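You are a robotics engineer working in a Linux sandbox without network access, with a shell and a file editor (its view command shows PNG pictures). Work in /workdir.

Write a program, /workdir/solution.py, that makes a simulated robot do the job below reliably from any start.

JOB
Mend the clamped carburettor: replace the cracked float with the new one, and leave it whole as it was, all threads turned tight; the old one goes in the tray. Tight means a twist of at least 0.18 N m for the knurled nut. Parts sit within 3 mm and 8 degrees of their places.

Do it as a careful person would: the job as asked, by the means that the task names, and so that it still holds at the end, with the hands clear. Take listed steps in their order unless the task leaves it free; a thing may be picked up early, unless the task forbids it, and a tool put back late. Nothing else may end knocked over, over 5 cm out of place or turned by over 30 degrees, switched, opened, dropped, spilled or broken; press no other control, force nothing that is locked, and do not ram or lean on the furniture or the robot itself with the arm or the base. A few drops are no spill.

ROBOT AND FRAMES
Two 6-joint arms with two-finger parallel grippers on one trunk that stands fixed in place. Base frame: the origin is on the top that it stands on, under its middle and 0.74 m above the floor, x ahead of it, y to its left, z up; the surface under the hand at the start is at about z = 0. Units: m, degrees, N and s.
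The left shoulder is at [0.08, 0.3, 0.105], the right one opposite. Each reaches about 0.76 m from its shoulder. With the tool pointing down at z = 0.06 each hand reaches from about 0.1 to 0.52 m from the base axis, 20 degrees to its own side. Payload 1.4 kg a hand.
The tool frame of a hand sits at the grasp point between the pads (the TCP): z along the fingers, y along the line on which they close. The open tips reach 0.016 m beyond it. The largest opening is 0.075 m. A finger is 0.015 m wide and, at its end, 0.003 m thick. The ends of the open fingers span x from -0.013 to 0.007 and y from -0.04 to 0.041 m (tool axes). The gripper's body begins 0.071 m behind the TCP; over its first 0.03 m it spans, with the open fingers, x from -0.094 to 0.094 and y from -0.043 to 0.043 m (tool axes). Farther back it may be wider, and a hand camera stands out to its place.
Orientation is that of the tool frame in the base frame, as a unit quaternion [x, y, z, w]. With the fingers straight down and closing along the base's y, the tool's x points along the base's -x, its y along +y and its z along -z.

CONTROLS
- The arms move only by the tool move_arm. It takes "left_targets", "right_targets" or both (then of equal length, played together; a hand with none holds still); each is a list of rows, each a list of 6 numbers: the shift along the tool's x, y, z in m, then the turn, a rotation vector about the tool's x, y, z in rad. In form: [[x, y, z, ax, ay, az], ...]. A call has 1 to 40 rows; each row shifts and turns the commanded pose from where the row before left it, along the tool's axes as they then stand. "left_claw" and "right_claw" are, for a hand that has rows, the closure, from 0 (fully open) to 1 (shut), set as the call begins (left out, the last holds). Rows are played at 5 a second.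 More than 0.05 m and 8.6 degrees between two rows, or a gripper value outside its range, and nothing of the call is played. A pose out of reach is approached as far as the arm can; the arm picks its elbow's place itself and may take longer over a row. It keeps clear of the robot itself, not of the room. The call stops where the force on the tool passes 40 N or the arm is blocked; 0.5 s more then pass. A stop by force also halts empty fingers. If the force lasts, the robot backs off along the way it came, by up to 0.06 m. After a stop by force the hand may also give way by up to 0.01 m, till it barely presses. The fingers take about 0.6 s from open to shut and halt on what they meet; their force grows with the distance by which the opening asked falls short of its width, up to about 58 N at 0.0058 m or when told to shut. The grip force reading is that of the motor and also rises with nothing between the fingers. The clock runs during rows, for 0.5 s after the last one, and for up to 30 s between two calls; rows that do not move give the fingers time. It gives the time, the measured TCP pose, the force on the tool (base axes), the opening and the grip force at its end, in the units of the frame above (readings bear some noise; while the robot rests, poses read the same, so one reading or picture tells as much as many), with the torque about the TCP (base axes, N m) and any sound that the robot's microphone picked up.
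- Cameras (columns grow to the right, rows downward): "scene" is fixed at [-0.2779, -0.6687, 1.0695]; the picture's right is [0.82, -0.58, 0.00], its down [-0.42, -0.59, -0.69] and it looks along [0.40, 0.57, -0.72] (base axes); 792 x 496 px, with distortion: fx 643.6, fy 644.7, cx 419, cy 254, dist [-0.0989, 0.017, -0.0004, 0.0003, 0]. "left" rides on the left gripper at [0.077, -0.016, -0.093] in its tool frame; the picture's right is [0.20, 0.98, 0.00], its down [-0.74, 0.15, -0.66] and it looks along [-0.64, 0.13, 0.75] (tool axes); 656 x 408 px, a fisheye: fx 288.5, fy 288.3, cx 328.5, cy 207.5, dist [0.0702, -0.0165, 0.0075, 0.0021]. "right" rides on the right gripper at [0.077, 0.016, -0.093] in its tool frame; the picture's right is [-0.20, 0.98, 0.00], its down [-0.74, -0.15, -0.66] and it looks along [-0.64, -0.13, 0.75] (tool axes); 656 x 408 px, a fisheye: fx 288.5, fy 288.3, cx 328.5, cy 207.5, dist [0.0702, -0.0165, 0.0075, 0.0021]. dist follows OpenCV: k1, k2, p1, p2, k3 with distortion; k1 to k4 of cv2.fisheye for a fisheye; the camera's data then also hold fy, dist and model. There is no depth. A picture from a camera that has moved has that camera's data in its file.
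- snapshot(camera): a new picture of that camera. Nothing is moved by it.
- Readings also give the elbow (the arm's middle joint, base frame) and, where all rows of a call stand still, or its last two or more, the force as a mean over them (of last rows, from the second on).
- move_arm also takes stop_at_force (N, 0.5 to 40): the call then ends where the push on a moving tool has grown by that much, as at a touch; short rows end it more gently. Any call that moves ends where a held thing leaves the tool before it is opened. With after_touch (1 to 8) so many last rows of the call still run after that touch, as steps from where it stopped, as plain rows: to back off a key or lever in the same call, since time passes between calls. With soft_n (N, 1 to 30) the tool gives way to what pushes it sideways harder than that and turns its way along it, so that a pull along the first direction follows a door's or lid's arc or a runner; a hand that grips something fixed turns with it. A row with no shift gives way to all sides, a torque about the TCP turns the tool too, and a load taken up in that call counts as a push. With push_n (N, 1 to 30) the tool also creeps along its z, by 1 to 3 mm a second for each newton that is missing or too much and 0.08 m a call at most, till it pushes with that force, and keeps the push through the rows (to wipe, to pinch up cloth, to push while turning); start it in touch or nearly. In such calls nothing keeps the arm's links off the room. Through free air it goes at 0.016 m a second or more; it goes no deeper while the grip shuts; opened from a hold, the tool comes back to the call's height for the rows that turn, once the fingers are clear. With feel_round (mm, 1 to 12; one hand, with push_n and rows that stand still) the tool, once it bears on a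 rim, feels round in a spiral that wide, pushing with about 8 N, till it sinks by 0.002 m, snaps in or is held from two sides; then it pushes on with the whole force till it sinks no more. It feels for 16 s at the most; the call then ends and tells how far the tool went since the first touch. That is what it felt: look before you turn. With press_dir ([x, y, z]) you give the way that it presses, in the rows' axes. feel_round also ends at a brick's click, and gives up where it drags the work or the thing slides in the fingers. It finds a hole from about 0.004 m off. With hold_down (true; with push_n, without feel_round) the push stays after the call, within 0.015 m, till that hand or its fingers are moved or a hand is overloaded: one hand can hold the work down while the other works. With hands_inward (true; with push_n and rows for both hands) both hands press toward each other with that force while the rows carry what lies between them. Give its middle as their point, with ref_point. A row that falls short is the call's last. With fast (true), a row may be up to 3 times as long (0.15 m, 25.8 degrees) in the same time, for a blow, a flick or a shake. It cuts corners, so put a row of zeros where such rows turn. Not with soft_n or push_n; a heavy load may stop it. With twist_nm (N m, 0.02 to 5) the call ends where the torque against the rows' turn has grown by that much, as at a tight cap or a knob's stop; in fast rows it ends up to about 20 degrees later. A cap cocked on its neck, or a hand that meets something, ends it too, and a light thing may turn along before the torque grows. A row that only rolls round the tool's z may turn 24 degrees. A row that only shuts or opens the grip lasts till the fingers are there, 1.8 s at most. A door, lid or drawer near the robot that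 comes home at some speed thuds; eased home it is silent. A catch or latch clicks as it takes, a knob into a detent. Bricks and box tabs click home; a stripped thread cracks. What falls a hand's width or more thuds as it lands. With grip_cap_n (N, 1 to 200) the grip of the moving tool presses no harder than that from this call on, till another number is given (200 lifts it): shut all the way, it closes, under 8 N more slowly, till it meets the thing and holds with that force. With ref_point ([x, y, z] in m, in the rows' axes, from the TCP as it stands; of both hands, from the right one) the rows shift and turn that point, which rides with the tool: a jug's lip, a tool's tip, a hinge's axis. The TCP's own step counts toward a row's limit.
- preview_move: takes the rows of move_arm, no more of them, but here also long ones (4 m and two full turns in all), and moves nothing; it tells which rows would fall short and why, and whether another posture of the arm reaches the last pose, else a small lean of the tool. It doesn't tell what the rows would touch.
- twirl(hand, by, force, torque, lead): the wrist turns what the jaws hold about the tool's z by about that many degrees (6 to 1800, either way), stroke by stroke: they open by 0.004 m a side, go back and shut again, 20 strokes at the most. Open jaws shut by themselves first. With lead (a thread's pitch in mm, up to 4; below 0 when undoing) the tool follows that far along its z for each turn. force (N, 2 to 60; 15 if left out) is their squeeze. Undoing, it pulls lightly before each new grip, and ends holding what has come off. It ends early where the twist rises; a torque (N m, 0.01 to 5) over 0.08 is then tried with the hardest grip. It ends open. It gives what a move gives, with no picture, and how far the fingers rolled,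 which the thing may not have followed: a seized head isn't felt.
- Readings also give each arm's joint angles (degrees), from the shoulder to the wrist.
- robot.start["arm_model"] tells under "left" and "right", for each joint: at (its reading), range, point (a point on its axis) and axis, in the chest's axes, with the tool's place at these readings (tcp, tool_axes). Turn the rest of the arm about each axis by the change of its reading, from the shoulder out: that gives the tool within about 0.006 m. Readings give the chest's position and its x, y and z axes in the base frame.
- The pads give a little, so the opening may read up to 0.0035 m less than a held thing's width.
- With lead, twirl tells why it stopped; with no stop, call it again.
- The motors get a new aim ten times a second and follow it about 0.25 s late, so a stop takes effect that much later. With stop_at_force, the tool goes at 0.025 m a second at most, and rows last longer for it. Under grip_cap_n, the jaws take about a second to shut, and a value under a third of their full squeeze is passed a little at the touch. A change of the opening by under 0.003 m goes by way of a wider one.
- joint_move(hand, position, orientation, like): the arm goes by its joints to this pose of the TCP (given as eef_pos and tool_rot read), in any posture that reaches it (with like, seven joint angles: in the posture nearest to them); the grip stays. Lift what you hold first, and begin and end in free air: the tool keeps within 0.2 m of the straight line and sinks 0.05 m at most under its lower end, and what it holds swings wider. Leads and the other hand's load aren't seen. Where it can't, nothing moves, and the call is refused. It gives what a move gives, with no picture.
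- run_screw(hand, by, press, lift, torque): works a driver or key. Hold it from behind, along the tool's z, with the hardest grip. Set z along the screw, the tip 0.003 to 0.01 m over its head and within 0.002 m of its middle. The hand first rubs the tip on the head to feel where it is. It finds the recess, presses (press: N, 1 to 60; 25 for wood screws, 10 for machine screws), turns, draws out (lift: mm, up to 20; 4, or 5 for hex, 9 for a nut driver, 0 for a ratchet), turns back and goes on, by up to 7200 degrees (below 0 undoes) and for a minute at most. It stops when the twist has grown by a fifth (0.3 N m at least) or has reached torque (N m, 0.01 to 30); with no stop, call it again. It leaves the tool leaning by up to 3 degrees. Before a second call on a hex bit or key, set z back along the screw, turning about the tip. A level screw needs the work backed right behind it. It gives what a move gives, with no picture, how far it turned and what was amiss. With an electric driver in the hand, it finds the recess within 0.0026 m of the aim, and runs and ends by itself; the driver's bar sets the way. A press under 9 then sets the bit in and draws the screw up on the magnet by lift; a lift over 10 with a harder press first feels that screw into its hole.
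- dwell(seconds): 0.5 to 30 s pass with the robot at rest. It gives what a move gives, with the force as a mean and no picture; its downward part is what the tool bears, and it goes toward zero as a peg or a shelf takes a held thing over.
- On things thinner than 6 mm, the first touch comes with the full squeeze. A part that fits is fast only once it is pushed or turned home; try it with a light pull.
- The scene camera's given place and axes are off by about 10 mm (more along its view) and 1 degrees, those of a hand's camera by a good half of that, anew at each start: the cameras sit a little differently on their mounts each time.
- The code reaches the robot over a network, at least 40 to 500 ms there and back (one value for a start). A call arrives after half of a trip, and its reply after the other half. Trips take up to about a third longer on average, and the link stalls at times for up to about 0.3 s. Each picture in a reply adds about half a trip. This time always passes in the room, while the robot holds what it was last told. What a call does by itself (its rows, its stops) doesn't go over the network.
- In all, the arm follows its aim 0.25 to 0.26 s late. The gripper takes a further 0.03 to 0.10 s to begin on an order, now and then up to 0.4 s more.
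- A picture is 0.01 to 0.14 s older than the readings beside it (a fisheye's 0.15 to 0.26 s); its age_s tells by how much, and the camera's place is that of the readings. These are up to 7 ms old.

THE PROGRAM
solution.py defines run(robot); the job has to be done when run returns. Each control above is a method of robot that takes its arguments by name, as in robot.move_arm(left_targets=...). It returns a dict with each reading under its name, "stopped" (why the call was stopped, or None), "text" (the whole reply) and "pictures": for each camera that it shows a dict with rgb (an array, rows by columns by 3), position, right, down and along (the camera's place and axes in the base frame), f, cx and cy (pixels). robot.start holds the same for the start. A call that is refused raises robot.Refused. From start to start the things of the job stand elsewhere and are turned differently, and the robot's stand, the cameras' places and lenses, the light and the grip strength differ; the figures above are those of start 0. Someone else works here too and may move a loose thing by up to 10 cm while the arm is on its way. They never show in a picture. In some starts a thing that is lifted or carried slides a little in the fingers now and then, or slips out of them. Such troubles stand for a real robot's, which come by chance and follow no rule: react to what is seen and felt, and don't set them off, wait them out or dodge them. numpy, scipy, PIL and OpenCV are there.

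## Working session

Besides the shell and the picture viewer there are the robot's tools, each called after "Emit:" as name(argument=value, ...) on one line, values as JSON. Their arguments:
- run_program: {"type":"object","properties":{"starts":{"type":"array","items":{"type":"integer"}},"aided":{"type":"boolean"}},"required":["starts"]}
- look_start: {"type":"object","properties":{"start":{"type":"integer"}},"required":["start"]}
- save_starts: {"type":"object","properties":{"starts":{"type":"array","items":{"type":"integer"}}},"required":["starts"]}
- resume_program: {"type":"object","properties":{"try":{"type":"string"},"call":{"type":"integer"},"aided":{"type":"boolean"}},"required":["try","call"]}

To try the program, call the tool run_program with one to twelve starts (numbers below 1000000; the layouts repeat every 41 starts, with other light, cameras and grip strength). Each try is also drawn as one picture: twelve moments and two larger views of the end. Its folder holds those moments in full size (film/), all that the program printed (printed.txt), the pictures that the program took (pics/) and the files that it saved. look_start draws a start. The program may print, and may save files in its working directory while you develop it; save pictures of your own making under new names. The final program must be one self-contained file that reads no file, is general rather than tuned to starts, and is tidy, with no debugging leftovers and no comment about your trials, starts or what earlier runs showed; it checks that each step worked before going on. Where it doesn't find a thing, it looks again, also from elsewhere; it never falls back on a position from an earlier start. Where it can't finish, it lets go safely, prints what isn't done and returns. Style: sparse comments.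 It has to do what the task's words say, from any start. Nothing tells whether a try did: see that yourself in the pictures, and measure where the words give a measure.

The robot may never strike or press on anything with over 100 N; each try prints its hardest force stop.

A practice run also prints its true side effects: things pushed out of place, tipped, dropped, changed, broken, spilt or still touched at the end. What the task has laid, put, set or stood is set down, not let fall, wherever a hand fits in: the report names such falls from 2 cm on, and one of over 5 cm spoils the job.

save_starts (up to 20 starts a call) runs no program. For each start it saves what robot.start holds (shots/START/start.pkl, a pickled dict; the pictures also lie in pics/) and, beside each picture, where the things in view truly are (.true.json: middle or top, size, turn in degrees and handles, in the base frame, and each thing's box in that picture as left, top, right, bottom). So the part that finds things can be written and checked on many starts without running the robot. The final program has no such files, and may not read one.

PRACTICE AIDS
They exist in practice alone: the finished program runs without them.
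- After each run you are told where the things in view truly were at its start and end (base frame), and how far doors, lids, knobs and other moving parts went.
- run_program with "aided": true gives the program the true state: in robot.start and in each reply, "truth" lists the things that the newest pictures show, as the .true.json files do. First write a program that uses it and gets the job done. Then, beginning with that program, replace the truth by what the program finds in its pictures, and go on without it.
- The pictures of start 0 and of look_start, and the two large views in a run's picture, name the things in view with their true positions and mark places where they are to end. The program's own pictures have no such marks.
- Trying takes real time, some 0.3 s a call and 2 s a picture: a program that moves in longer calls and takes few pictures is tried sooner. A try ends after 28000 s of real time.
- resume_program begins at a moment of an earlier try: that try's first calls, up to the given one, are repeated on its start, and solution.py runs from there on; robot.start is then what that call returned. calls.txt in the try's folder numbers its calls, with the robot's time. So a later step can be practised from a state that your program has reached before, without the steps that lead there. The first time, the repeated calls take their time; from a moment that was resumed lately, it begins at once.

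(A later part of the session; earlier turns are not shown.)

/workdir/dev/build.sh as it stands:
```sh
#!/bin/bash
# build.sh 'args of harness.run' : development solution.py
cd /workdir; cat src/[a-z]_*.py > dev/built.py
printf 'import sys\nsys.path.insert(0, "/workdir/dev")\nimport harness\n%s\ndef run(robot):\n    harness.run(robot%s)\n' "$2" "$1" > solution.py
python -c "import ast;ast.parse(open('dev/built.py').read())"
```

```bash
cd /workdir; cat runs/018_start35/dbg.txt | cut -c1-200 | grep -v -E 'stroke|shut nut' | sed -n 14,200p
```

```text
[5 14] tray 0.981 [ 0.24 -0.12] plates [(np.float32(0.56), array([0.13, 0.1 ])), (np.float32(0.52), array([0.08, 0.12])), (np.float32(0.46), array([0.15, 0.12]))]
[5 14] leaflet 0.831 [0.3  0.25] -90.0
[5 14] tray 0.483 [ 0.22 -0.12] plates [(np.float32(0.56), array([0.13, 0.1 ])), (np.float32(0.52), array([0.08, 0.13])), (np.float32(0.46), array([0.15, 0.12]))]
[5 14] new float 0.996 [0.19 0.1 ]
[5 14] == checkpoint 1
[5 14] ===== unscrew the nut real 20
[7 21]   truth new[196, 103, 0] float[91, 145, 66] knurl[91, 145, 99] tray[247, -124, 0]
[7 21] carb fit 3 0.87 [1.   0.59 0.99] 399
[7 21] sight left moved [-1.44  1.11  0.33] offsets [1.33 0.03 0.47 0.1  1.01 1.48]
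[7 21] gauge nut 0.808 78 [-0.01 -0.   -0.53] 0.808
[41 115] pull 0.72 [ -3.   -0.2 -12.7]
[45 125] pull 8.617 [0.1 0.7 0. ]
[47 127]   truth new[196, 103, 0] float[91, 144, 66] knurl[93, 146, 125]T3 tray[247, -124, 0]
[47 127] grip nut [1.] [ 0.45  0.25 21.42] [-0.45  0.25 -2.28 -0.14  4.67 -0.  ]
[47 127] carb fit 2 0.95 [0.89 0.87 0.99] 310
[47 127] sight left moved [3.23 1.6  2.11] offsets [-1.62 -0.43  0.51 -0.04 -0.53 -1.57]
[47 127]   HELD ERR nut tool axes [-0.86  0.73  0.32]
[47 127] park nut [0.16 0.  ] -71.559
[49 132]   truth new[196, 103, 0] float[91, 144, 66] knurl[151, -5, 127]T2 tray[247, -124, 0]
[49 132] grip nut [1.] [ 0.59  0.23 21.07] [-0.14 -0.02  0.35 -0.06  2.1   0.  ]
[50 136] lower -0.009 height 1.692 [ 0.5 -1.3  6.8]
[52 138] == checkpoint 2
[52 138] ===== lift off the cup real 158
[54 142]   truth new[196, 103, 0] float[91, 144, 66] knurl[151, -4, 0] tray[247, -124, 0]
[54 142] carb fit 2 0.91 [0.69 0.85 0.99] 345
[54 142] sight left moved [-2.46 -2.14 -0.98] offsets [-0.11  0.97 -0.06  0.33  0.31 -0.01]
[54 142] gauge cup 0.853 143 [0.06 0.05 0.25] 0.853
[55 145] near cup miss [0.61 2.15 0.34]
[56 147] grasp cup miss [ 0.29 -1.43 -0.03]
[57 149] shut cup 0.051
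[59 153]   truth new[196, 103, 0] float[92, 146, 99] knurl[151, -4, 0] crack[91, 144, 66] tray[247, -124, 0]
[59 153] grip cup [0.29 0.26] [ 4.17 -1.43 26.65] [-2.65 -1.43 -1.69  2.06  2.57  0.  ]
[59 153] carb fit 1 0.98 [0.   0.93 1.  ] 237
[59 153] sight left moved [-0.48  1.46  0.7 ] offsets [0.09 0.12 0.29 0.25 0.53 0.27]
[59 153]   HELD ERR cup tool axes [  0.99   0.2  -18.97]
[59 153] park cup [0.2  0.26] 44.092
[61 158]   truth new[196, 103, 0] float[202, 260, 109]T2 knurl[151, -4, 0] crack[91, 144, 66] tray[247, -124, 0]
[61 158] grip cup [0.54 0.28] [ 5.15 -0.13 25.96] [-3.63 -0.13 -1.    0.88 16.42  0.  ]
[62 163] lower -0.009 height 4.138 [-1.7  1.9 16.2]
[64 165] == checkpoint 3
[64 165] ===== put the cracked float in the tray real 183
[66 171]   truth new[196, 103, 0] float[202, 259, 0] knurl[151, -4, 0] crack[91, 144, 66] tray[247, -124, 0]
[66 171] carb fit 1 0.98 [0.88 1.   0.99] 299
[66 171] sight left moved [ 0.21 -0.08  0.01] offsets [-0.12  0.18  0.25  0.26  0.42  0.37]
[66 171] gauge cracked float 0.898 108 [0.18 0.32 1.06] 0.898
[67 174] near cracked float miss [-0.79  1.5  -1.29]
[68 175] grasp cracked float miss [-0.09 -0.86  1.88]
[69 178] shut cracked float 0.04
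[71 181]   truth new[196, 103, 0] float[202, 259, 0] knurl[151, -4, 0] crack[91, 144, 117] tray[247, -124, 0]
[71 181] grip cracked float [0.87 0.83] [ 0.09  0.15 27.06] [ 0.76  0.15 -1.18 -1.15 -5.77  0.  ]
[71 181] carb fit 0 0.96 [0.4 1.  1. ] 275
[71 181] sight left moved [-0.13 -0.21  0.08] offsets [-0.06  0.2   0.21  0.25  0.4   0.31]
[71 181]   HELD ERR cracked float tool axes [0.35 0.11 0.33]
[73 185]   truth new[196, 103, 0] float[202, 259, 0] knurl[151, -4, 0] crack[234, -128, 100]T9 tray[247, -124, 0]
[73 185] grip cracked float [0.93 0.84] [-0.03  0.12 27.23] [  0.12  -0.03  -0.17  -2.03 -10.02  -0.  ]
[73 185] tray 0.776 0.703 155 [ 248.36 -124.78   -1.68]
[75 193]   truth new[196, 103, 0] float[202, 259, 0] knurl[151, -4, 0] crack[249, -128, 61]T2 tray[247, -124, 0]
[75 193] grip cracked float [0.95 0.84] [ 0.03  0.14 27.17] [-0.06  0.02  0.06  0.77  3.04 -0.  ]
[75 193] tray 0.708 0.87 177 [ 249.82 -120.73   -2.03]
[76 197] lower -0.009 height 1.287 [-0.3 -0.1  4.5]
[80 201]   truth new[196, 103, 0] float[202, 259, 0] knurl[151, -4, 0] crack[248, -117, 4] tray[247, -124, 0]
[80 201] tray 0.955 0.873 212 [ 249.83 -120.71   -1.86]
[80 201] spot cracked float 1.0 [0.91 0.83] 139 [ 248.34 -115.12    5.8 ] 0.885
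[80 201] spot cracked float 0.56 [0.12 0.43] 119 [ 295.78 -155.33   -7.17] 0.039
[80 201] spot cracked float 0.52 [0.13 0.24] 136 [ 231.21 -122.23  -10.33] 0.006
[80 201] spot cracked float 0.46 [0.21 0.39] 108 [291.69 -80.35  -1.81] -0.097
[80 201] == checkpoint 4
[80 201] ===== fit the new float real 225
[82 207]   truth new[196, 103, 0] float[202, 259, 0] knurl[151, -4, 0] crack[248, -117, 4] tray[247, -124, 0]
[82 207] spot new float 1.0 [0.72 0.54] 114 [196.64 106.72   1.89] 0.667
[84 210]   truth new[196, 103, 0] float[202, 259, 0] knurl[151, -4, 0] tray[247, -124, 0]
[84 210] spot new float 1.0 [0.88 0.84] 163 [196.79 106.02   0.16] 0.865
[85 212] near new float miss [-0.82  0.45 -0.13]
[86 213] grasp new float miss [-0.05 -0.3   0.47]
[87 216] shut new float 0.04
[89 220]   truth new[92, 146, 121] float[202, 259, 0] knurl[151, -4, 0] crack[248, -117, 4] tray[247, -124, 0]
[89 220] grip new float [0.95 0.95] [-0.45  0.21 25.26] [ 0.68  0.21 -1.79 -0.29 -2.89 -0.  ]
[89 220] carb fit 0 0.96 [0.5  1.   0.99] 275
[89 220] sight left moved [0.13 0.02 0.2 ] offsets [0.03 0.26 0.14 0.33 0.54 0.32]
[89 220]   HELD ERR new float tool axes [ 0.21  0.13 -0.07]
[90 222] align [ 0.2  -1.37] 1.056
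[91 224] align [-0.31  0.28] -0.128
[92 226] entry [ 0.02 -1.13 97.16] [ 0.  -1.3  0.9]
[93 230] seat [-0.07 -1.19 66.06] [ 0.2 -2.9  6.2]
[97 234]   truth new[92, 144, 66] float[202, 259, 0] knurl[151, -4, 0] crack[248, -117, 4] tray[247, -124, 0]
[97 234] carb fit 1 0.98 [0.85 1.   0.99] 300
[97 234] sight left moved [ 0.43 -0.25 -0.38] offsets [-0.07  0.1   0.29  0.09  0.54  0.24]
[97 234] gauge new float 0.817 109 [0.24 0.38 1.77] 0.817
[97 234] == checkpoint 5
[97 234] ===== fit the cup real 269
[99 238]   truth new[92, 144, 66] float[202, 259, 0] knurl[151, -4, 0] crack[248, -117, 4] tray[247, -124, 0]
[99 238] spot cup 1.0 [0.95 1.  ] 134 [200.28 263.18  -1.54] 0.963
[101 242]   truth new[92, 144, 66] float[202, 259, 0] knurl[151, -4, 0] tray[247, -124, 0]
[101 242] spot cup 1.0 [0.99 0.92] 180 [200.95 263.59  -2.73] 0.972
[102 245] near cup miss [-0.88  1.48 -0.69]
[103 246] grasp cup miss [-0.71 -0.5  -0.59]
[104 249] shut cup 0.051
[106 256]   truth new[92, 144, 66] float[89, 145, 121] knurl[151, -4, 0] crack[248, -117, 4] tray[247, -124, 0]
[106 256] grip cup [0.75 0.64] [ 0.1  0.3 25.5] [-0.7   0.3  -0.99  4.63  9.05  0.  ]
[106 256] carb fit 1 1.0 [0. 1. 1.] 236
[106 256] sight left moved [-0.64  0.11  0.24] offsets [-0.01  0.21  0.19  0.25  0.4   0.25]
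[106 256]   HELD ERR cup tool axes [-0.67  0.01  1.13]
[108 258]   truth new[92, 144, 66] float[90, 145, 94] knurl[151, -4, 0] crack[248, -117, 4] tray[247, -124, 0]
[108 258] grip cup [0.76 0.8 ] [-0.35  0.11 26.06] [ 0.46 -0.2  -0.55  1.66  2.71 -0.  ]
[108 258] carb fit 1 1.0 [0.   1.   0.99] 248
[108 258] sight left moved [ 0.38  0.03 -0.21] offsets [-0.17  0.38  0.15  0.29  0.33  0.07]
[108 258]   HELD ERR cup tool axes [-1.34 -0.18  0.62]
[109 260] align [-0.88 -2.01] 0.18
[110 263] align [-0.69 -0.75] 1.592
[111 265] entry [-0.46 -1.39 64.98] [-0.6 -0.2  1.1]
[112 267] seat [ 0.11 -2.47 63.78] [-0.1  0.2  1.8]
[116 271]   truth new[91, 145, 66] float[92, 144, 66] knurl[151, -4, 0] crack[248, -117, 4] tray[247, -124, 0]
[116 271] carb fit 2 0.93 [0.69 0.9  0.99] 352
[116 271] sight left moved [ 0.38 -1.15 -0.67] offsets [-0.19  1.   -0.08  0.31  0.35  0.05]
[116 271] gauge cup 0.931 145 [0.06 0.04 0.14] 0.931
[116 271] == checkpoint 6
[116 271] ===== screw the nut tight real 312
[118 274]   truth new[91, 145, 66] float[92, 144, 66] knurl[151, -4, 0] crack[248, -117, 4] tray[247, -124, 0]
[118 274] spot nut 1.0 [0.76] 50 [152.94   0.28   1.41] 0.76
[120 277]   truth new[91, 145, 66] float[92, 144, 66] knurl[151, -4, 0] crack[248, -117, 4] tray[247, -124, 0]
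[120 277] spot nut 0.94 [0.95] 74 [152.97  -1.6   -1.63] 0.946
[121 279] near nut miss [-1.26 -1.56  1.3 ]
[122 282] grasp nut miss [-0.83  0.1  -1.18]
[124 287] REPLY move_arm stopped in row 9 (left hand): the held thing left the tool; the commanded pose is now the measured one {} widths 0.005 0.075
[124 287] >>> Trying again: the nut slipped from the fingers.
[129 292]   truth new[91, 145, 66] float[92, 144, 66] knurl[95, -63, 0]T180 crack[248, -117, 4] tray[247, -124, 0]
[129 292] spot nut 1.0 [0.96] 48 [ 98.99 -57.69  -0.13] 0.958
[131 295]   truth new[91, 145, 66] float[92, 144, 66] knurl[95, -63, 0]T180 crack[248, -117, 4] tray[247, -124, 0]
[131 295] spot nut 0.92 [0.96] 74 [ 98.42 -59.61  -0.77] 0.959
[132 297] near nut miss [-0.19 -1.9  -0.17]
[133 298] grasp nut miss [-0.61  0.05 -1.24]
[136 307]   truth new[91, 145, 66] float[92, 144, 66] knurl[92, 145, 121]T179 crack[248, -117, 4] tray[247, -124, 0]
[136 307] grip nut [0.86] [-1.16  0.05 21.25] [ 1.14  0.05 -1.58  0.04  3.81 -0.  ]
[136 307] carb fit 2 0.94 [0.77 0.88 0.99] 305
[136 307] sight left moved [0.98 2.07 1.51] offsets [-2.07 -0.3   0.46 -0.01 -0.77 -1.79]
[136 307]   HELD ERR nut tool axes [-0.66  0.37  0.86]
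[137 309] align [-0.76 -2.16] 1.433
[138 311] align [-0.12  1.28] -0.191
[139 314] align [-0.05 -0.1 ] 0.417
[140 316] nut down [ -0.72   0.57 104.99] [ 0.5 -0.1  3.9]
[142 322] pull 9.398 [-0.4  0.1 -1.1]
[142 322] >>> Trying again: the thread did not catch.
[144 330]   truth new[91, 145, 66] float[92, 144, 66] knurl[92, 144, 119]T179 crack[248, -117, 4] tray[247, -124, 0]
[144 330] grip nut [0.88] [-1.39  0.12 21.33] [ 0.24  0.07 -0.08  0.03  3.66  0.  ]
[144 330] carb fit 2 0.94 [0.46 0.9  0.99] 304
[144 330] sight left moved [-0.11 -0.42  0.05] offsets [-2.   -0.27  0.44 -0.07 -0.81 -1.76]
[144 330]   HELD ERR nut tool axes [-0.98  0.54  0.91]
[145 332] align [-0.8  -1.44] -0.106
[146 334] align [ 0.23 -0.85] 0.186
[147 336] nut down [ -0.68  -0.11 104.95] [ 0.1 -0.8  4.3]
[149 343] pull 9.301 [ 1.1  0.1 -1.1]
[149 343] >>> Trying again: the thread did not catch.
[151 350]   truth new[91, 145, 66] float[92, 144, 66] knurl[89, 144, 117]T177 crack[248, -117, 4] tray[247, -124, 0]
[151 350] grip nut [0.88] [-1.01  0.09 21.27] [-0.39 -0.02  0.05  0.08  0.35 -0.  ]
[151 350] carb fit 2 0.93 [0.4  0.83 1.  ] 298
[151 350] sight left moved [-0.34 -0.1  -0.17] offsets [-1.93 -0.21  0.46 -0.07 -0.86 -1.73]
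[151 350]   HELD ERR nut tool axes [-0.98  0.64 -0.26]
[152 352] align [-1.09 -0.42] 0.253
[153 354] align [-0.62  0.27] 0.163
[154 356] nut down [ -1.36   0.76 104.93] [-0.4  0.7  3.2]
[156 363] pull 10.205 [ 1.  -1.1 -1.2]
[156 363] >>> Trying again: the thread did not catch.
[158 370]   truth new[91, 145, 66] float[92, 144, 66] knurl[90, 143, 118]T176 crack[248, -117, 4] tray[247, -124, 0]
[158 370] grip nut [0.95] [-0.46  0.11 21.27] [-0.55  0.02 -0.01  0.09  1.38 -0.  ]
[158 370] carb fit 2 0.93 [0.5  0.85 0.99] 298
[158 370] sight left moved [0.4  0.01 0.09] offsets [-2.02 -0.27  0.46 -0.09 -0.83 -1.66]
[158 370]   HELD ERR nut tool axes [-0.48  0.88 -0.96]
[159 373] align [-0.99  0.03] 0.23
[160 375] nut down [ -2.13   0.8  105.43] [ 0.2 -1.3  6.7]
[162 381] pull 9.195 [ 1.2 -0.1 -1.3]
[162 381] >>> Trying again: the thread did not catch.
[164 389]   truth new[91, 145, 66] float[92, 144, 66] knurl[88, 143, 119]T176 crack[248, -117, 4] tray[247, -124, 0]
[164 389] grip nut [0.97] [-0.33  0.06 20.98] [-0.13 -0.06  0.28  0.02 -1.75 -0.  ]
[164 389] carb fit 2 0.93 [0.6  0.83 1.  ] 293
[164 389] sight left moved [-0.19 -0.02  0.34] offsets [-2.11 -0.11  0.32  0.03 -0.98 -1.96]
[164 389]   HELD ERR nut tool axes [-0.87  0.83 -0.67]
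[165 391] align [-1.24 -0.66] 0.959
[166 393] align [-1.16  0.48] 0.955
[167 395] align [-0.02 -0.58] 0.758
[168 397] nut down [ -0.17   0.11 105.94] [ 1.  -0.7  5. ]
[170 404] pull 9.804 [ 0.6  0.1 -0.1]
[170 404] >>> Trying again: the thread did not catch.
[172 411]   truth new[91, 145, 66] float[92, 144, 66] knurl[87, 145, 118]T175 crack[248, -117, 4] tray[247, -124, 0]
[172 411] grip nut [0.91] [ 0.55  0.04 20.94] [-0.88 -0.01  0.04  0.03 -1.86 -0.  ]
[172 411] carb fit 2 0.94 [0.5  0.84 1.  ] 294
[172 411] sight left moved [ 0.04  0.11 -0.38] offsets [-1.98 -0.25  0.46 -0.07 -0.82 -1.71]
[172 411]   HELD ERR nut tool axes [-0.26  0.29 -1.72]
```

View /workdir/runs/019_start61/film.png

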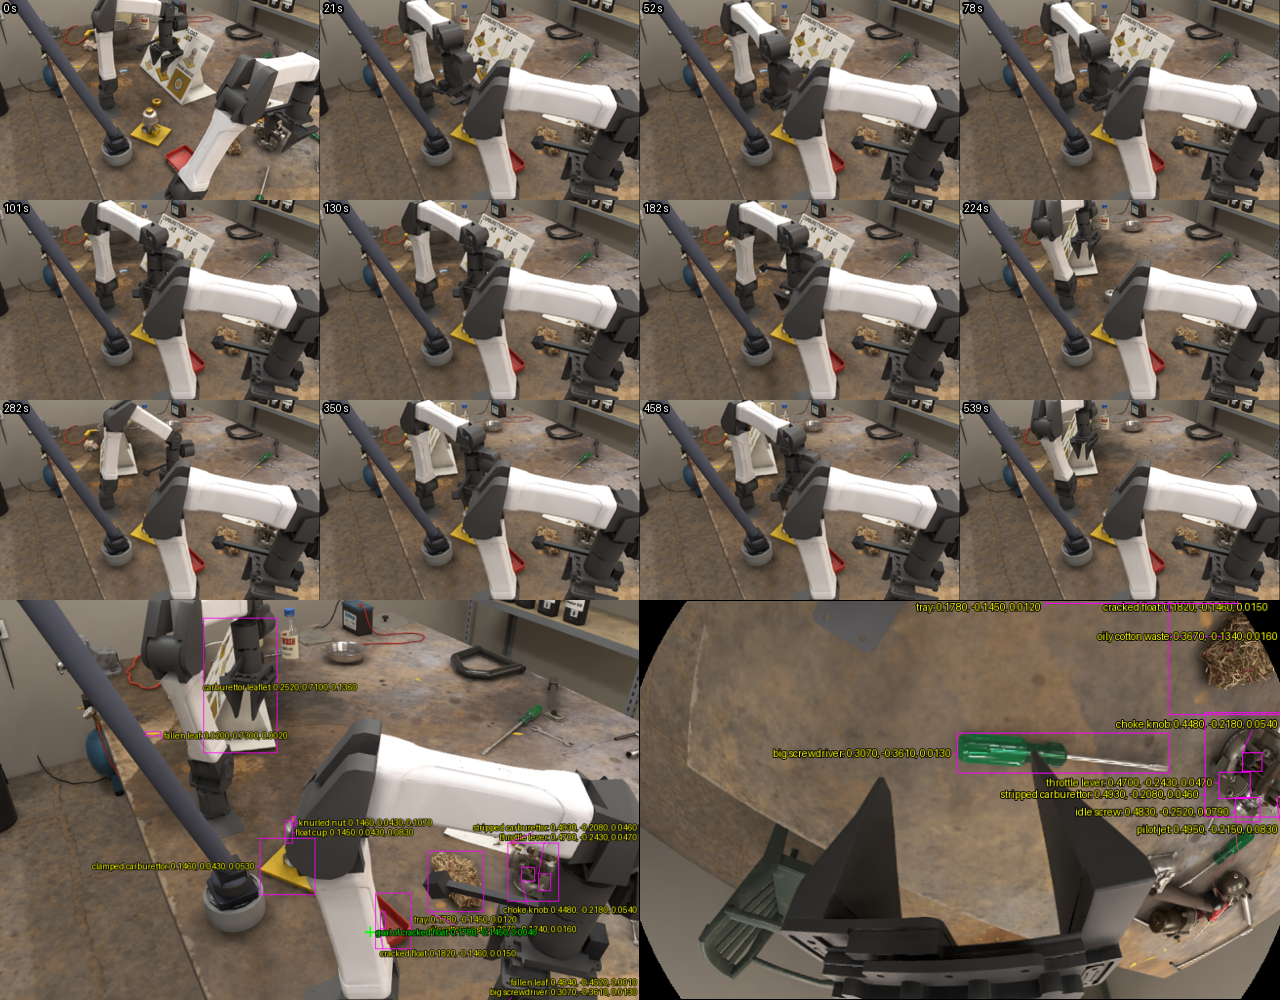

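```bash
cd /workdir; cat runs/019_start61/calls.txt | cut -c1-200 | sed -n 1,20p; cat runs/019_start61/printed.txt; cat dev/t12.py
```

```text
1 3.9 s move_arm
2 7.1 s move_arm
3 7.5 s snapshot
4 14.0 s move_arm
5 14.3 s snapshot
6 20.7 s move_arm
7 21.0 s snapshot
8 24.2 s move_arm
9 25.6 s move_arm
10 28.8 s move_arm
11 32.7 s move_arm
12 34.6 s move_arm
13 37.8 s move_arm
14 41.7 s move_arm
15 43.5 s move_arm
16 46.8 s move_arm
17 50.5 s move_arm
18 52.3 s move_arm
19 55.6 s move_arm
20 59.6 s move_arm
Trying again: the new float was not where it had been.
Trying again: the thread did not catch.
Trying again: the thread did not catch.
The nut took a twist of 0.41 N m.
Done.
from core import *
import sys
for run in sys.argv[1:]:
    print(run); last=None
    for e in load(run):
        t={x['name']:x for x in e['truth'] or []}.get('carburettor leaflet')
        if t:
            v=(*np.round(t['centre'][:2],3),round(t['yaw']))
            if v!=last: print(' ',e['n'],v,'edge',apply(upright(t['centre'],0,t['yaw']*DEG),[0,-.0965,0]),'est',e.get('leaflet') is not None and (e['leaflet'][:2,3],heading(e['leaflet'])/DEG),'prev seen',lastn if last else None)
            last=v; lastn=e['n']
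```

```bash
cd /workdir; cp solution.py dev/fallback1.py; dev/build.sh ', stop=5' ''; cat runs/019_start61/calls.txt | sed -n 66,100p | tr '\n' ';'
```

```text
66 182.4 s move_arm;67 182.8 s snapshot;68 185.5 s move_arm;69 187.4 s move_arm;70 190.4 s move_arm;71 193.8 s move_arm;72 194.2 s snapshot;73 197.4 s move_arm;74 197.7 s snapshot;75 202.9 s move_arm;76 203.3 s snapshot;77 207.2 s move_arm;78 208.3 s move_arm;79 209.5 s move_arm;80 211.8 s move_arm;81 212.2 s snapshot;82 220.2 s move_arm;83 220.6 s snapshot;84 223.6 s move_arm;85 224.0 s snapshot;86 227.6 s move_arm;87 227.9 s snapshot;88 230.8 s move_arm;89 231.2 s snapshot;90 235.0 s move_arm;91 235.3 s snapshot;92 239.2 s move_arm;93 239.6 s snapshot;94 241.8 s move_arm;95 243.5 s move_arm;96 246.5 s move_arm;97 251.8 s move_arm;98 252.1 s snapshot;99 254.4 s move_arm;100 256.8 s move_arm;
```

Emit:
run_program(starts=[61], aided=true)

```text
start 61: the program ran to its end; ended at 267 s after 105 calls; force stops 0; side effects: none; picture: runs/020_start61/film.png
truly, at the start (base frame, m): clamped carburettor middle [0.146, 0.043, 0.053], turned -58.0 degrees; new float middle [0.248, 0.197, 0.011], turned -26.0 degrees; float cup middle [0.146, 0.043, 0.083], turned -58.0 degrees; knurled nut middle [0.146, 0.043, 0.107], turned -58.0 degrees; scrap top [0.178, -0.145, 0.004], turned -84.0 degrees; idle screw middle [0.483, -0.252, 0.079], turned to 180.0 degrees (shut 0.0, open 540.0); choke knob middle [0.448, -0.218, 0.054], slid to 0.0 (shut 0.0, open 0.013); throttle lever middle [0.47, -0.243, 0.047], turned to -0.0 degrees (shut 0.0, open 75.0); carburettor leaflet middle [0.429, 0.351, 0.133], turned -89.0 degrees; stripped carburettor middle [0.493, -0.208, 0.046], turned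 -70.0 degrees; oily cotton waste middle [0.367, -0.134, 0.016]; float pin middle [0.553, -0.324, 0.001], turned -37.0 degrees; jet needle middle [0.57, -0.289, 0.001], turned -44.0 degrees; big screwdriver middle [0.307, -0.361, 0.013], turned 33.0 degrees; fallen leaf middle [0.484, -0.452, 0.001], turned -120.0 degrees; float bowl middle [0.572, -0.396, 0.02], turned -48.0 degrees
truly, at the end (base frame, m): clamped carburettor middle [0.146, 0.043, 0.053], turned -58.0 degrees; new float middle [0.146, 0.044, 0.077], turned -31.0 degrees; float cup middle [0.246, 0.254, 0.017], turned -1.0 degrees; knurled nut middle [0.258, 0.144, 0.008], turned 59.0 degrees; cracked float middle [0.18, -0.145, 0.015], turned -3.0 degrees; scrap top [0.178, -0.145, 0.004], turned -84.0 degrees; big screwdriver middle [0.307, -0.361, 0.013], turned 33.0 degrees; tray middle [0.178, -0.145, 0.012], turned -84.0 degrees; oily cotton waste middle [0.367, -0.134, 0.016]; choke knob middle [0.448, -0.218, 0.054], slid to 0.0 (shut 0.0, open 0.013); idle screw middle [0.483, -0.252, 0.079], turned to 180.0 degrees (shut 0.0, open 540.0); throttle lever middle [0.47, -0.243, 0.047], turned to -0.0 degrees (shut 0.0, open 75.0); fallen leaf middle [0.484, -0.452, 0.001], turned -120.0 degrees; pilot jet middle [0.495, -0.215, 0.083], turned -70.0 degrees; stripped carburettor middle [0.493, -0.208, 0.046], turned -70.0 degrees; float pin middle [0.553, -0.324, 0.001], turned -37.0 degrees
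truly, parts that move: idle screw turns from 0 (shut) to 540 (open) degrees: 180 at the start, 180 to 180 on the way, 180 at the end; choke knob slides from 0 (shut) to 13 (open) mm: 0 at the start, 0 to 0 on the way, 0 at the end; throttle lever turns from 0 (shut) to 75 (open) degrees: -0 at the start, -0 to -0 on the way, -0 at the end
[89] Trying again: the new float was not where it had been.
[105] FINISHED
real 265.35171723365784 robot 266.5
```

```bash
cd /workdir/dev; python t12.py 020_start61; grep -v -E 'stroke|shut nut' ../runs/020_start61/dbg.txt | cut -c1-200 | sed -n '1,20p;60,130p'
```

```text
020_start61
  3 (np.float64(0.429), np.float64(0.351), -89) edge [0.33 0.35 0.  ] est False prev seen None
  83 (np.float64(0.363), np.float64(0.699), -83) edge [0.27 0.69 0.  ] est (array([0.43, 0.44]), np.float64(-82.0)) prev seen 61
  85 (np.float64(0.252), np.float64(0.711), -107) edge [0.16 0.74 0.  ] est False prev seen 83
[0 0] camera left 0.97 [-4.72 -3.16 -7.27  3.39 -5.13  6.98]
[0 0] camera right 0.84 [-0.28 -2.15  5.34 -0.3  -3.27 -1.45]
[0 0] ===== find the carburettor real 0
[0 0] leaflet 0.644 [0.34 0.37] -86.0
[0 0] tray 0.755 [ 0.19 -0.11] plates [(np.float32(0.81), array([0.16, 0.06])), (np.float32(0.58), array([0.17, 0.03])), (np.float32(0.51), array([0.13, 0.04]))]
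[3 7] leaflet 0.291 [0.42 0.44] -82.0
[3 7] tray 0.422 [ 0.19 -0.15] plates [(np.float32(0.56), array([0.14, 0.06])), (np.float32(0.43), array([0.08, 0.04])), (np.float32(0.41), array([0.09, 0.09]))]
[5 14]   truth new[248, 197, 0] float[146, 43, 66] knurl[146, 43, 99] tray[178, -145, 0]
[5 14] plate 0.706 [0.14 0.05] 120.0
[5 14] carb fit 3 0.78 [0.6  0.76 0.9 ] 297
[5 14] carb fit 3 0.8 [0.56 0.83 0.92] 297
[5 14] carb [0.15 0.06] 120.145 [-0.    0.   -0.05  1.96  1.75  0.05]
[5 14] leaflet 0.64 [0.35 0.37] -86.0
[5 14] tray 0.683 [ 0.2  -0.11] plates [(np.float32(0.8), array([0.16, 0.06])), (np.float32(0.6), array([0.17, 0.04])), (np.float32(0.51), array([0.14, 0.04]))]
[5 14] leaflet 0.284 [0.43 0.44] -82.0
[5 14] tray 0.421 [ 0.19 -0.15] plates [(np.float32(0.56), array([0.15, 0.06])), (np.float32(0.43), array([0.09, 0.04])), (np.float32(0.4), array([0.1 , 0.09]))]
[5 14] new float 0.488 [0.4  0.43]
[5 14] == checkpoint 1
[5 14] ===== unscrew the nut real 13
[7 21]   truth new[248, 197, 0] float[146, 43, 66] knurl[146, 43, 99] tray[178, -145, 0]
[68 185] near cracked float miss [-0.59 -1.52  1.11]
[69 187] grasp cracked float miss [ 0.28 -0.29 -1.17]
[70 190] shut cracked float 0.04
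[72 194]   truth new[246, 180, 0] float[246, 254, 0] knurl[258, 144, 0] crack[147, 42, 116] tray[178, -145, 0]
[72 194] grip cracked float [0.95 0.49] [ 0.03  0.07 22.64] [ 0.45  0.07  0.18 -1.39 -0.8   0.  ]
[72 194] carb fit 0 0.96 [0.65 1.   0.99] 283
[72 194] sight left moved [-0.12  0.3   0.1 ] offsets [ 0.54 -2.51  2.7  -0.23  2.15  0.04]
[72 194]   HELD ERR cracked float tool axes [-0.9  -0.51 -0.64]
[74 198]   truth float[246, 254, 0] knurl[258, 144, 0] crack[198, -122, 92]T8 tray[178, -145, 0]
[74 198] grip cracked float [0.99 0.66] [ 0.1   0.1  22.63] [-0.07  0.03  0.01  0.01  7.04  0.  ]
[74 198] tray 0.816 0.816 174 [ 180.33 -136.29    6.87]
[76 203]   truth new[246, 180, 0] float[246, 254, 0] knurl[258, 144, 0] crack[178, -145, 54]T2 tray[178, -145, 0]
[76 203] grip cracked float [0.97 0.84] [ 0.09  0.07 22.68] [ 0.01 -0.03 -0.05  1.29 -0.45  0.  ]
[76 203] tray 0.75 0.718 202 [ 183.97 -133.55    8.28]
[77 208] lower -0.009 height 1.08 [ 0.6 -1.9  4.3]
[81 213]   truth new[246, 180, 0] float[246, 254, 0] knurl[258, 144, 0] crack[180, -145, 4] tray[178, -145, 0]
[81 213] tray 0.919 0.634 235 [ 186.4  -131.16    1.95]
[81 213] spot cracked float 0.96 [0.9  0.91] 154 [ 181.83 -133.01   14.29] 0.903
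[81 213] spot cracked float 0.59 [0.13 0.4 ] 146 [152.41 -83.01 -15.99] -0.052
[81 213] spot cracked float 0.56 [0.14 0.39] 149 [ 165.58 -130.56   -7.15] -0.039
[81 213] spot cracked float 0.48 [0.14 0.27] 110 [237.68 -82.87 -17.72] -0.145
[81 213] == checkpoint 4
[81 213] ===== fit the new float real 217
[83 222]   truth float[246, 254, 0] knurl[258, 144, 0] tray[178, -145, 0]
[83 222] spot new float 0.64 [0.42 0.19] 112 [296.33 536.67  14.92] 0.357
[85 225] leaflet 0.233 [ 0.38 -0.06] -86.0
[85 225] tray 0.424 [ 0.19 -0.15] plates [(np.float32(0.56), array([0.15, 0.06])), (np.float32(0.43), array([0.09, 0.04])), (np.float32(0.39), array([0.1 , 0.09]))]
[87 229]   truth float[246, 254, 0] crack[180, -145, 4] tray[178, -145, 0]
[89 232]   truth new[246, 180, 0] float[246, 254, 0] knurl[258, 144, 0] crack[180, -145, 4] tray[178, -145, 0]
[89 232] spot new float 0.68 [0.75 0.58] 101 [226.9  182.39  -3.85] 0.693
[89 232] >>> Trying again: the new float was not where it had been.
[91 237]   truth new[246, 180, 0] float[246, 254, 0] knurl[258, 144, 0] crack[180, -145, 4] tray[178, -145, 0]
[91 237] spot new float 0.91 [0.82 0.43] 114 [242.52 191.38  -8.57] 0.702
[93 241]   truth new[246, 180, 0] float[246, 254, 0] knurl[258, 144, 0] crack[180, -145, 4] tray[178, -145, 0]
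[93 241] spot new float 0.86 [0.87 0.83] 175 [239.39 192.45  -1.51] 0.857
[93 241] spot new float 0.48 [0.15 0.57] 154 [249.85 166.87  -4.3 ] 0.273
[94 244] near new float miss [-0.48  0.44 -1.21]
[95 246] grasp new float miss [ 0.3  -0.26 -0.68]
[96 248] shut new float 0.04
[98 254]   truth new[146, 46, 120] float[246, 254, 0] knurl[258, 144, 0] crack[180, -145, 4] tray[178, -145, 0]
[98 254] grip new float [0.93 0.8 ] [-0.77  0.13 23.05] [ 0.96  0.13 -0.63 -2.04  3.5   0.  ]
[98 254] carb fit 0 0.96 [0.74 0.99 0.99] 269
[98 254] sight left moved [ 0.52 -0.02  0.06] offsets [ 0.4  -2.33  2.51 -0.07  2.08 -0.01]
[98 254]   HELD ERR new float tool axes [-1.25 -0.06 -0.17]
[99 256] align [ 0.49 -0.17] -1.339
[100 259] entry [ 0.49 -0.69 96.45] [ 0.4  0.1 -0.3]
[101 262] seat [-0.45 -0.4  65.9 ] [ 1.9 -2.5  6.7]
[105 266]   truth new[146, 44, 66] float[246, 254, 0] knurl[258, 144, 0] crack[180, -145, 4] tray[178, -145, 0]
[105 266] carb fit 1 0.98 [0.86 1.   1.  ] 284
[105 266] sight left moved [ 0.22 -0.54 -0.54] offsets [ 0.38 -2.42  2.71 -0.4   2.05 -0.03]
[105 266] gauge new float 0.661 115 [-0.31 -0.33 -0.34] 0.661
[105 266] == checkpoint 5
[105 266] >>> FINISHED
```

```bash
cd /workdir/dev; python t12.py 018 2>&1 | cut -c1-150 | tail -30; cd ../runs; echo; echo S15; grep -v -E 'stroke|shut nut' 018_start15/dbg.txt | cut -c1-190 | awk -F'[][ ]' '($2>=72 && $2<=112) || ($2>=150 && $2<=166)' | grep -v -E 'carb fit|HELD|sight|leaflet'
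```

```text
018
  3 (np.float64(0.426), np.float64(0.242), -91) edge [0.33 0.24 0.  ] est False prev seen None
  3 (np.float64(0.432), np.float64(0.189), -93) edge [0.34 0.19 0.  ] est False prev seen 95
  3 (np.float64(0.434), np.float64(0.255), -95) edge [0.34 0.26 0.  ] est False prev seen 186
  3 (np.float64(0.42), np.float64(0.222), -86) edge [0.32 0.22 0.  ] est False prev seen 237
  3 (np.float64(0.428), np.float64(0.267), -91) edge [0.33 0.27 0.  ] est False prev seen 195
  3 (np.float64(0.432), np.float64(0.236), -90) edge [0.34 0.24 0.  ] est False prev seen 213
  3 (np.float64(0.409), np.float64(0.324), -105) edge [0.32 0.35 0.  ] est False prev seen 199
  3 (np.float64(0.433), np.float64(0.266), -96) edge [0.34 0.28 0.  ] est False prev seen 214
  3 (np.float64(0.411), np.float64(0.254), -91) edge [0.31 0.26 0.  ] est False prev seen 189
  3 (np.float64(0.413), np.float64(0.358), -74) edge [0.32 0.33 0.  ] est False prev seen 180
  3 (np.float64(0.412), np.float64(0.364), -101) edge [0.32 0.38 0.  ] est False prev seen 189
  3 (np.float64(0.375), np.float64(0.282), -89) edge [0.28 0.28 0.  ] est False prev seen 218

S15
[72 186]   truth new[244, 164, 0] float[257, -360, 0] knurl[111, 65, 0] crack[223, -33, 117] tray[183, -216, 0]
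[72 186] grip cracked float [0.82 0.82] [-1.05 -0.13 25.96] [ 1.02 -0.13 -0.27  2.52 -4.03 -0.  ]
[74 191]   truth new[244, 164, 0] float[257, -360, 0] knurl[111, 65, 0] crack[179, -217, 107] tray[183, -216, 0]
[74 191] grip cracked float [0.83 0.77] [-0.81 -0.05 25.63] [-0.24  0.07  0.33  0.27  6.87 -0.  ]
[74 191] tray 0.75 0.863 161 [ 187.14 -224.19   -5.88]
[76 194]   truth new[244, 164, 0] float[257, -360, 0] knurl[111, 65, 0] crack[182, -222, 63] tray[183, -216, 0]
[76 194] grip cracked float [0.82 0.77] [-0.93 -0.07 25.71] [ 0.12 -0.02 -0.07 -0.16 -2.34  0.  ]
[76 194] tray 0.75 0.183 191 [ 193.92 -213.99   -8.45]
[78 202] tray 1.0 [ 0.19 -0.22] plates [(np.float32(0.94), array([ 0.23, -0.04])), (np.float32(0.51), array([ 0.22, -0.02])), (np.float32(0.43), array([0.2 , 0.01]))]
[80 207]   truth new[244, 164, 0] float[257, -360, 0] knurl[111, 65, 0] crack[185, -211, 128] tray[183, -216, 0]
[80 207] grip cracked float [0.85 0.84] [-1.13  0.05 26.13] [ 0.21  0.12 -0.42  2.69 -1.74  0.  ]
[80 207] tray 0.875 0.676 173 [ 186.74 -223.78   -4.99]
[80 207] >>> Trying again: the tray was not where it had been.
[82 212]   truth new[244, 164, 0] float[257, -360, 0] knurl[111, 65, 0] crack[183, -216, 106] tray[183, -216, 0]
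[82 212] grip cracked float [0.93 0.81] [-0.88 -0.13 25.64] [-0.25 -0.17  0.48  0.65 -7.88 -0.  ]
[82 212] tray 0.75 0.855 165 [ 185.16 -225.83   -5.5 ]
[84 218]   truth new[244, 164, 0] float[257, -360, 0] knurl[111, 65, 0] crack[180, -223, 62] tray[183, -216, 0]
[84 218] grip cracked float [0.82 0.89] [-1.04 -0.03 25.91] [ 0.15  0.1  -0.26 -0.26  9.84 -0.  ]
[84 218] tray 0.75 0.221 181 [ 190.36 -225.93   -8.89]
[86 226] tray 1.0 [ 0.19 -0.22] plates [(np.float32(0.94), array([ 0.23, -0.04])), (np.float32(0.51), array([ 0.22, -0.02])), (np.float32(0.44), array([0.2, 0. ]))]
[88 231]   truth new[244, 164, 0] float[257, -360, 0] knurl[111, 65, 0] crack[185, -213, 127] tray[183, -216, 0]
[88 231] grip cracked float [0.87 0.85] [-1.18  0.1  26.19] [ 0.15  0.12 -0.28  2.76 -1.88 -0.  ]
[88 231] tray 0.875 0.688 173 [ 186.53 -223.69   -4.87]
[88 231] >>> Trying again: the tray was not where it had been.
[90 235]   truth new[244, 164, 0] float[257, -360, 0] knurl[111, 65, 0] crack[182, -220, 108] tray[183, -216, 0]
[90 235] grip cracked float [0.89 0.77] [-0.9   0.02 25.73] [-0.29 -0.08  0.46 -0.45  4.25 -0.  ]
[90 235] tray 0.75 0.866 164 [ 187.18 -223.72   -5.9 ]
[92 238]   truth new[244, 164, 0] float[257, -360, 0] knurl[111, 65, 0] crack[183, -221, 62] tray[183, -216, 0]
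[92 238] grip cracked float [0.79 0.76] [-0.95  0.02 25.77] [ 0.06  0.   -0.04 -0.51 -1.08 -0.  ]
[92 238] tray 0.75 0.212 189 [ 199.47 -212.3    -5.53]
[94 245] tray 1.0 [ 0.19 -0.22] plates [(np.float32(0.94), array([ 0.23, -0.04])), (np.float32(0.5), array([ 0.22, -0.02])), (np.float32(0.44), array([0.2 , 0.01]))]
[96 251]   truth new[244, 164, 0] float[257, -360, 0] knurl[111, 65, 0] crack[185, -212, 127] tray[183, -216, 0]
[96 251] grip cracked float [0.85 0.84] [-1.18  0.11 26.19] [ 0.23  0.09 -0.42  2.43 -2.8   0.  ]
[96 251] tray 0.875 0.684 174 [ 186.69 -223.89   -4.93]
[96 251] >>> Trying again: the tray was not where it had been.
[98 255]   truth new[244, 164, 0] float[257, -360, 0] knurl[111, 65, 0] crack[184, -215, 106] tray[183, -216, 0]
[98 255] grip cracked float [0.93 0.85] [-0.87 -0.08 25.62] [-0.31 -0.18  0.57  0.24 -8.31 -0.  ]
[98 255] tray 0.75 0.843 166 [ 185.03 -225.71   -5.3 ]
[100 262]   truth new[244, 164, 0] float[257, -360, 0] knurl[111, 65, 0] crack[181, -222, 63] tray[183, -216, 0]
[100 262] grip cracked float [0.83 0.77] [-0.99  0.03 25.76] [ 0.11  0.1  -0.14 -1.06  7.86 -0.  ]
[100 262] tray 0.75 0.175 183 [ 189.59 -225.9    -8.49]
[102 269] tray 1.0 [ 0.19 -0.23] plates [(np.float32(0.94), array([ 0.23, -0.04])), (np.float32(0.5), array([ 0.22, -0.02])), (np.float32(0.44), array([0.2 , 0.01]))]
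[104 274]   truth new[244, 164, 0] float[257, -360, 0] knurl[111, 65, 0] crack[190, -222, 126] tray[183, -216, 0]
[104 274] grip cracked float [0.85 0.84] [-0.98  0.06 25.9 ] [-0.    0.03 -0.14  1.02 -1.57  0.  ]
[104 274] tray 0.875 0.665 173 [ 186.93 -222.71   -5.11]
[104 274] >>> Trying again: the tray was not where it had been.
[106 279]   truth new[244, 164, 0] float[257, -360, 0] knurl[111, 65, 0] crack[182, -219, 107] tray[183, -216, 0]
[106 279] grip cracked float [0.82 0.81] [-0.92  0.04 25.76] [-0.06 -0.02  0.14 -0.58  5.09 -0.  ]
[106 279] tray 0.75 0.878 164 [ 187.56 -224.1    -5.91]
[108 282]   truth new[244, 164, 0] float[257, -360, 0] knurl[111, 65, 0] crack[185, -220, 61] tray[183, -216, 0]
[108 282] grip cracked float [0.84 0.74] [-0.89  0.03 25.64] [-0.03 -0.02  0.12 -1.11 -1.39 -0.  ]
[108 282] tray 0.708 0.849 192 [ 187.28 -222.68   -5.57]
[109 286] lower -0.009 height 0.135 [ 2.9  0.  10.8]
[151 377]   truth new[222, -33, 66] float[222, -33, 66] knurl[111, 65, 0] crack[186, -218, 4] tray[183, -216, 0]
[151 377] gauge cup 0.877 155 [-0.01  0.06  0.13] 0.877
[151 377] == checkpoint 6
[151 377] ===== screw the nut tight real 445
[154 388]   truth new[222, -33, 66] float[222, -33, 66] knurl[111, 65, 0] crack[186, -218, 4] tray[183, -216, 0]
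[154 388] spot nut 0.9 [0.79] 47 [126.92  51.33 -16.58] 0.787
[156 392]   truth new[222, -33, 66] float[222, -33, 66] knurl[51, 72, 0] crack[186, -218, 4] tray[183, -216, 0]
[156 392] >>> Trying again: the nut has been moved.
[159 406]   truth new[222, -33, 66] float[222, -33, 66] knurl[51, 72, 0] crack[186, -218, 4] tray[183, -216, 0]
[159 406] spot nut 0.85 [0.94] 36 [69.71 64.26 -0.02] 0.944
[159 406] >>> Trying again: the nut is out of the right hand's reach.
[162 419]   truth new[222, -33, 66] float[222, -33, 66] knurl[51, 72, 0] crack[186, -218, 4] tray[183, -216, 0]
[162 419] spot nut 0.92 [0.86] 49 [61.38 66.49  3.02] 0.857
[164 424]   truth new[222, -33, 66] float[222, -33, 66] knurl[51, 72, 0] crack[186, -218, 4] tray[183, -216, 0]
[164 424] spot nut 0.99 [0.9] 77 [59.44 67.08  3.31] 0.896
[165 426] near nut miss [-1.6  -1.08  0.23]
[166 428] grasp nut miss [-0.86 -1.67  0.23]
```

```bash
cd /workdir/runs; f(){ echo "== $1"; grep -v -E 'stroke|shut nut' 018_start$1/dbg.txt | cut -c1-170 | awk -F'[][ ]' -v a=$2 -v b=$3 '($2>=a && $2<=b)' | grep -v -E 'carb fit|sight|leaflet'; }; f 6 126 162;  f 18 82 92; f 2 94 104; grep -H 'new float [0-9]' 018_start*/dbg.txt | cut -c1-80 | grep -v -E 'shut|spot|gauge'; grep -H -m1 truth 018_start*/dbg.txt | cut -c1-70
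```

```text
== 6
[126 335] near nut miss [-0.38  0.06 -0.11]
[127 337] grasp nut miss [-0.51 -0.   -0.51]
[130 349]   truth new[150, 39, 66] float[150, 37, 66] knurl[145, 41, 119] crack[176, -132, 4] tray[174, -133, 0]
[130 349] grip nut [0.92] [-1.48  0.17 22.23] [ 1.58  0.17 -1.74  0.01  2.85  0.  ]
[130 349]   HELD ERR nut tool axes [-4.38 -0.7   0.97]
[131 351] align [-1.75 -1.08] 0.511
[132 354] align [-0.13 -0.19] 0.508
[133 356] nut down [ -0.42  -0.62 104.1 ] [ 1.5 -0.8  6. ]
[135 363] pull 10.257 [ 0.4 -0.4  0.2]
[135 363] >>> Trying again: the thread did not catch.
[137 370]   truth new[150, 39, 66] float[150, 37, 66] knurl[145, 37, 117]T7 crack[176, -132, 4] tray[174, -133, 0]
[137 370] grip nut [0.86] [-0.73  0.08 21.86] [-0.75 -0.09  0.37  0.07 -2.97 -0.  ]
[137 370]   HELD ERR nut tool axes [-4.45  0.67 -0.21]
[138 373] align [-0.48 -0.24] 1.307
[139 375] nut down [  0.    -1.16 103.41] [-0.3 -0.1  3.2]
[141 382] pull 10.969 [ 0.5  0.3 -0.2]
[141 382] >>> Trying again: the thread did not catch.
[143 390]   truth new[150, 39, 66] float[150, 37, 66] knurl[146, 35, 119]T7 crack[176, -132, 4] tray[174, -133, 0]
[143 390] grip nut [0.92] [-0.76  0.09 21.85] [ 0.03  0.    0.02 -0.03 -1.94  0.  ]
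[143 390]   HELD ERR nut tool axes [-5.37  2.44  0.23]
[144 393] align [ 0.07 -0.78] 1.757
[145 395] nut down [  0.18  -0.98 102.95] [-0.5  1.1  3.7]
[147 402] pull 10.168 [ 0.1  0.9 -1. ]
[147 402] >>> Trying again: the thread did not catch.
[149 410]   truth new[150, 39, 66] float[150, 37, 66] knurl[145, 34, 119]T7 crack[176, -132, 4] tray[174, -133, 0]
[149 410] grip nut [0.92] [-0.83  0.11 21.91] [ 0.08  0.02 -0.07 -0.07 -1.46  0.  ]
[149 410]   HELD ERR nut tool axes [-5.82  2.28  0.6 ]
[150 412] align [-0.09  0.2 ] -0.186
[151 414] nut down [ -0.17  -0.42 102.52] [ 0.5 -0.8  4.2]
[153 421] pull 9.489 [ 0.7 -1.4 -1.2]
[153 421] >>> Trying again: the thread did not catch.
[155 429]   truth new[150, 39, 66] float[150, 37, 66] knurl[144, 33, 120]T7 crack[176, -132, 4] tray[174, -133, 0]
[155 429] grip nut [1.] [-0.83  0.07 21.91] [ 0.   -0.04  0.   -0.03 -2.93 -0.  ]
[155 429]   HELD ERR nut tool axes [-5.47  2.6   1.08]
[156 432] align [-1.17 -0.5 ] -2.596
[157 434] align [-0.74 -0.66] -0.291
[158 436] nut down [ -0.72  -1.12 102.51] [ 0.4 -0.7  3.4]
[160 443] pull 0.332 [ 1.1  2.4 -9. ]
== 18
[84 204]   truth new[193, 191, 0] float[97, 119, 0] knurl[262, 139, 0] crack[212, -256, 4] tray[213, -255, 0]
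[84 204] spot new float 1.0 [0.7  0.88] 110 [189.25 192.38  -4.13] 0.755
[86 208]   truth new[275, 205, 0] float[97, 119, 0] knurl[262, 139, 0] crack[212, -256, 4] tray[213, -255, 0]
[86 208] >>> Trying again: the new float has been moved.
[88 213]   truth new[275, 205, 0] float[97, 119, 0] knurl[262, 139, 0] crack[212, -256, 4] tray[213, -255, 0]
[88 213] spot new float 1.0 [0.82 1.  ] 96 [268.96 208.94  -4.48] 0.875
[90 218]   truth new[275, 205, 0] float[97, 119, 0] knurl[262, 139, 0] crack[212, -256, 4] tray[213, -255, 0]
[90 218] spot new float 0.97 [0.88 0.4 ] 157 [270.31 206.72  -3.68] 0.739
[91 221] near new float miss [-2.74 -0.36 -0.76]
[92 222] grasp new float miss [ 1.1  -2.09  0.41]
== 2
[95 228]   truth new[380, -62, 0] float[240, 234, 0] knurl[241, 133, 0] crack[231, -158, 4] tray[230, -157, 0]
[95 228] spot new float 0.42 [0.59 0.  ] 27 [119.79  53.48  -5.15] 0.57
[97 232]   truth new[380, -62, 0] float[240, 234, 0] knurl[241, 133, 0] crack[231, -158, 4] tray[230, -157, 0]
[100 239]   truth new[380, -62, 0] float[240, 234, 0] knurl[241, 133, 0] crack[231, -158, 4] tray[230, -157, 0]
[100 239] spot new float 0.41 [0.48 0.58] 72 [ 238.99 -499.55  -12.14] 0.361
[102 242]   truth new[380, -62, 0] float[240, 234, 0] knurl[241, 133, 0] crack[231, -158, 4] tray[230, -157, 0]
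[102 242] spot new float 0.63 [1. 1.] 48 [388.63 -59.04  -5.48] 1.0
[102 242] spot new float 0.55 [1.  0.9] 100 [ 235.46 -161.16    9.13] 0.256
[102 242] >>> Trying again: the new float was not where it had been.
[104 245]   truth new[380, -62, 0] float[240, 234, 0] knurl[241, 133, 0] crack[231, -158, 4] tray[230, -157, 0]
[104 245] spot new float 1.0 [0.93 1.  ] 97 [385.11 -61.15  -6.15] 0.948
018_start10/dbg.txt:[5 13] new float 0.986 [0.25 0.18]
018_start11/dbg.txt:[5 13] new float 0.825 [0.26 0.02]
018_start15/dbg.txt:[5 13] new float 0.892 [0.25 0.16]
018_start18/dbg.txt:[5 13] new float 0.818 [0.2  0.22]
018_start2/dbg.txt:[5 13] new float 0.561 [ 0.19 -0.03]
018_start21/dbg.txt:[5 13] new float 0.994 [0.25 0.17]
018_start3/dbg.txt:[5 13] new float 0.786 [0.17 0.2 ]
018_start32/dbg.txt:[5 13] new float 0.952 [0.16 0.25]
018_start35/dbg.txt:[5 14] new float 0.996 [0.19 0.1 ]
018_start4/dbg.txt:[5 14] new float 0.865 [0.24 0.27]
018_start6/dbg.txt:[5 15] new float 0.709 [0.32 0.08]
018_start8/dbg.txt:[5 13] new float 0.853 [0.18 0.26]
018_start10/dbg.txt:[5 13]   truth new[246, 175, 0] float[232, 8, 66] 
018_start11/dbg.txt:[5 13]   truth new[254, 31, 0] float[216, -99, 66]
018_start15/dbg.txt:[5 13]   truth new[244, 164, 0] float[223, -33, 66
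018_start18/dbg.txt:[5 13]   truth new[193, 191, 0] float[200, 3, 66] 
018_start2/dbg.txt:[5 13]   truth new[380, -62, 0] float[151, 10, 66] 
018_start21/dbg.txt:[5 13]   truth new[248, 183, 0] float[237, 1, 66] 
018_start3/dbg.txt:[5 13]   truth new[173, 198, 0] float[168, 59, 66] 
018_start32/dbg.txt:[5 13]   truth new[172, 251, 0] float[220, 13, 66]
018_start35/dbg.txt:[5 14]   truth new[196, 103, 0] float[91, 145, 66]
018_start4/dbg.txt:[5 14]   truth new[220, 251, 0] float[91, 120, 66] 
018_start6/dbg.txt:[5 15]   truth new[323, 87, 0] float[150, 38, 66] k
018_start8/dbg.txt:[5 13]   truth new[175, 232, 0] float[164, 67, 66] 
```

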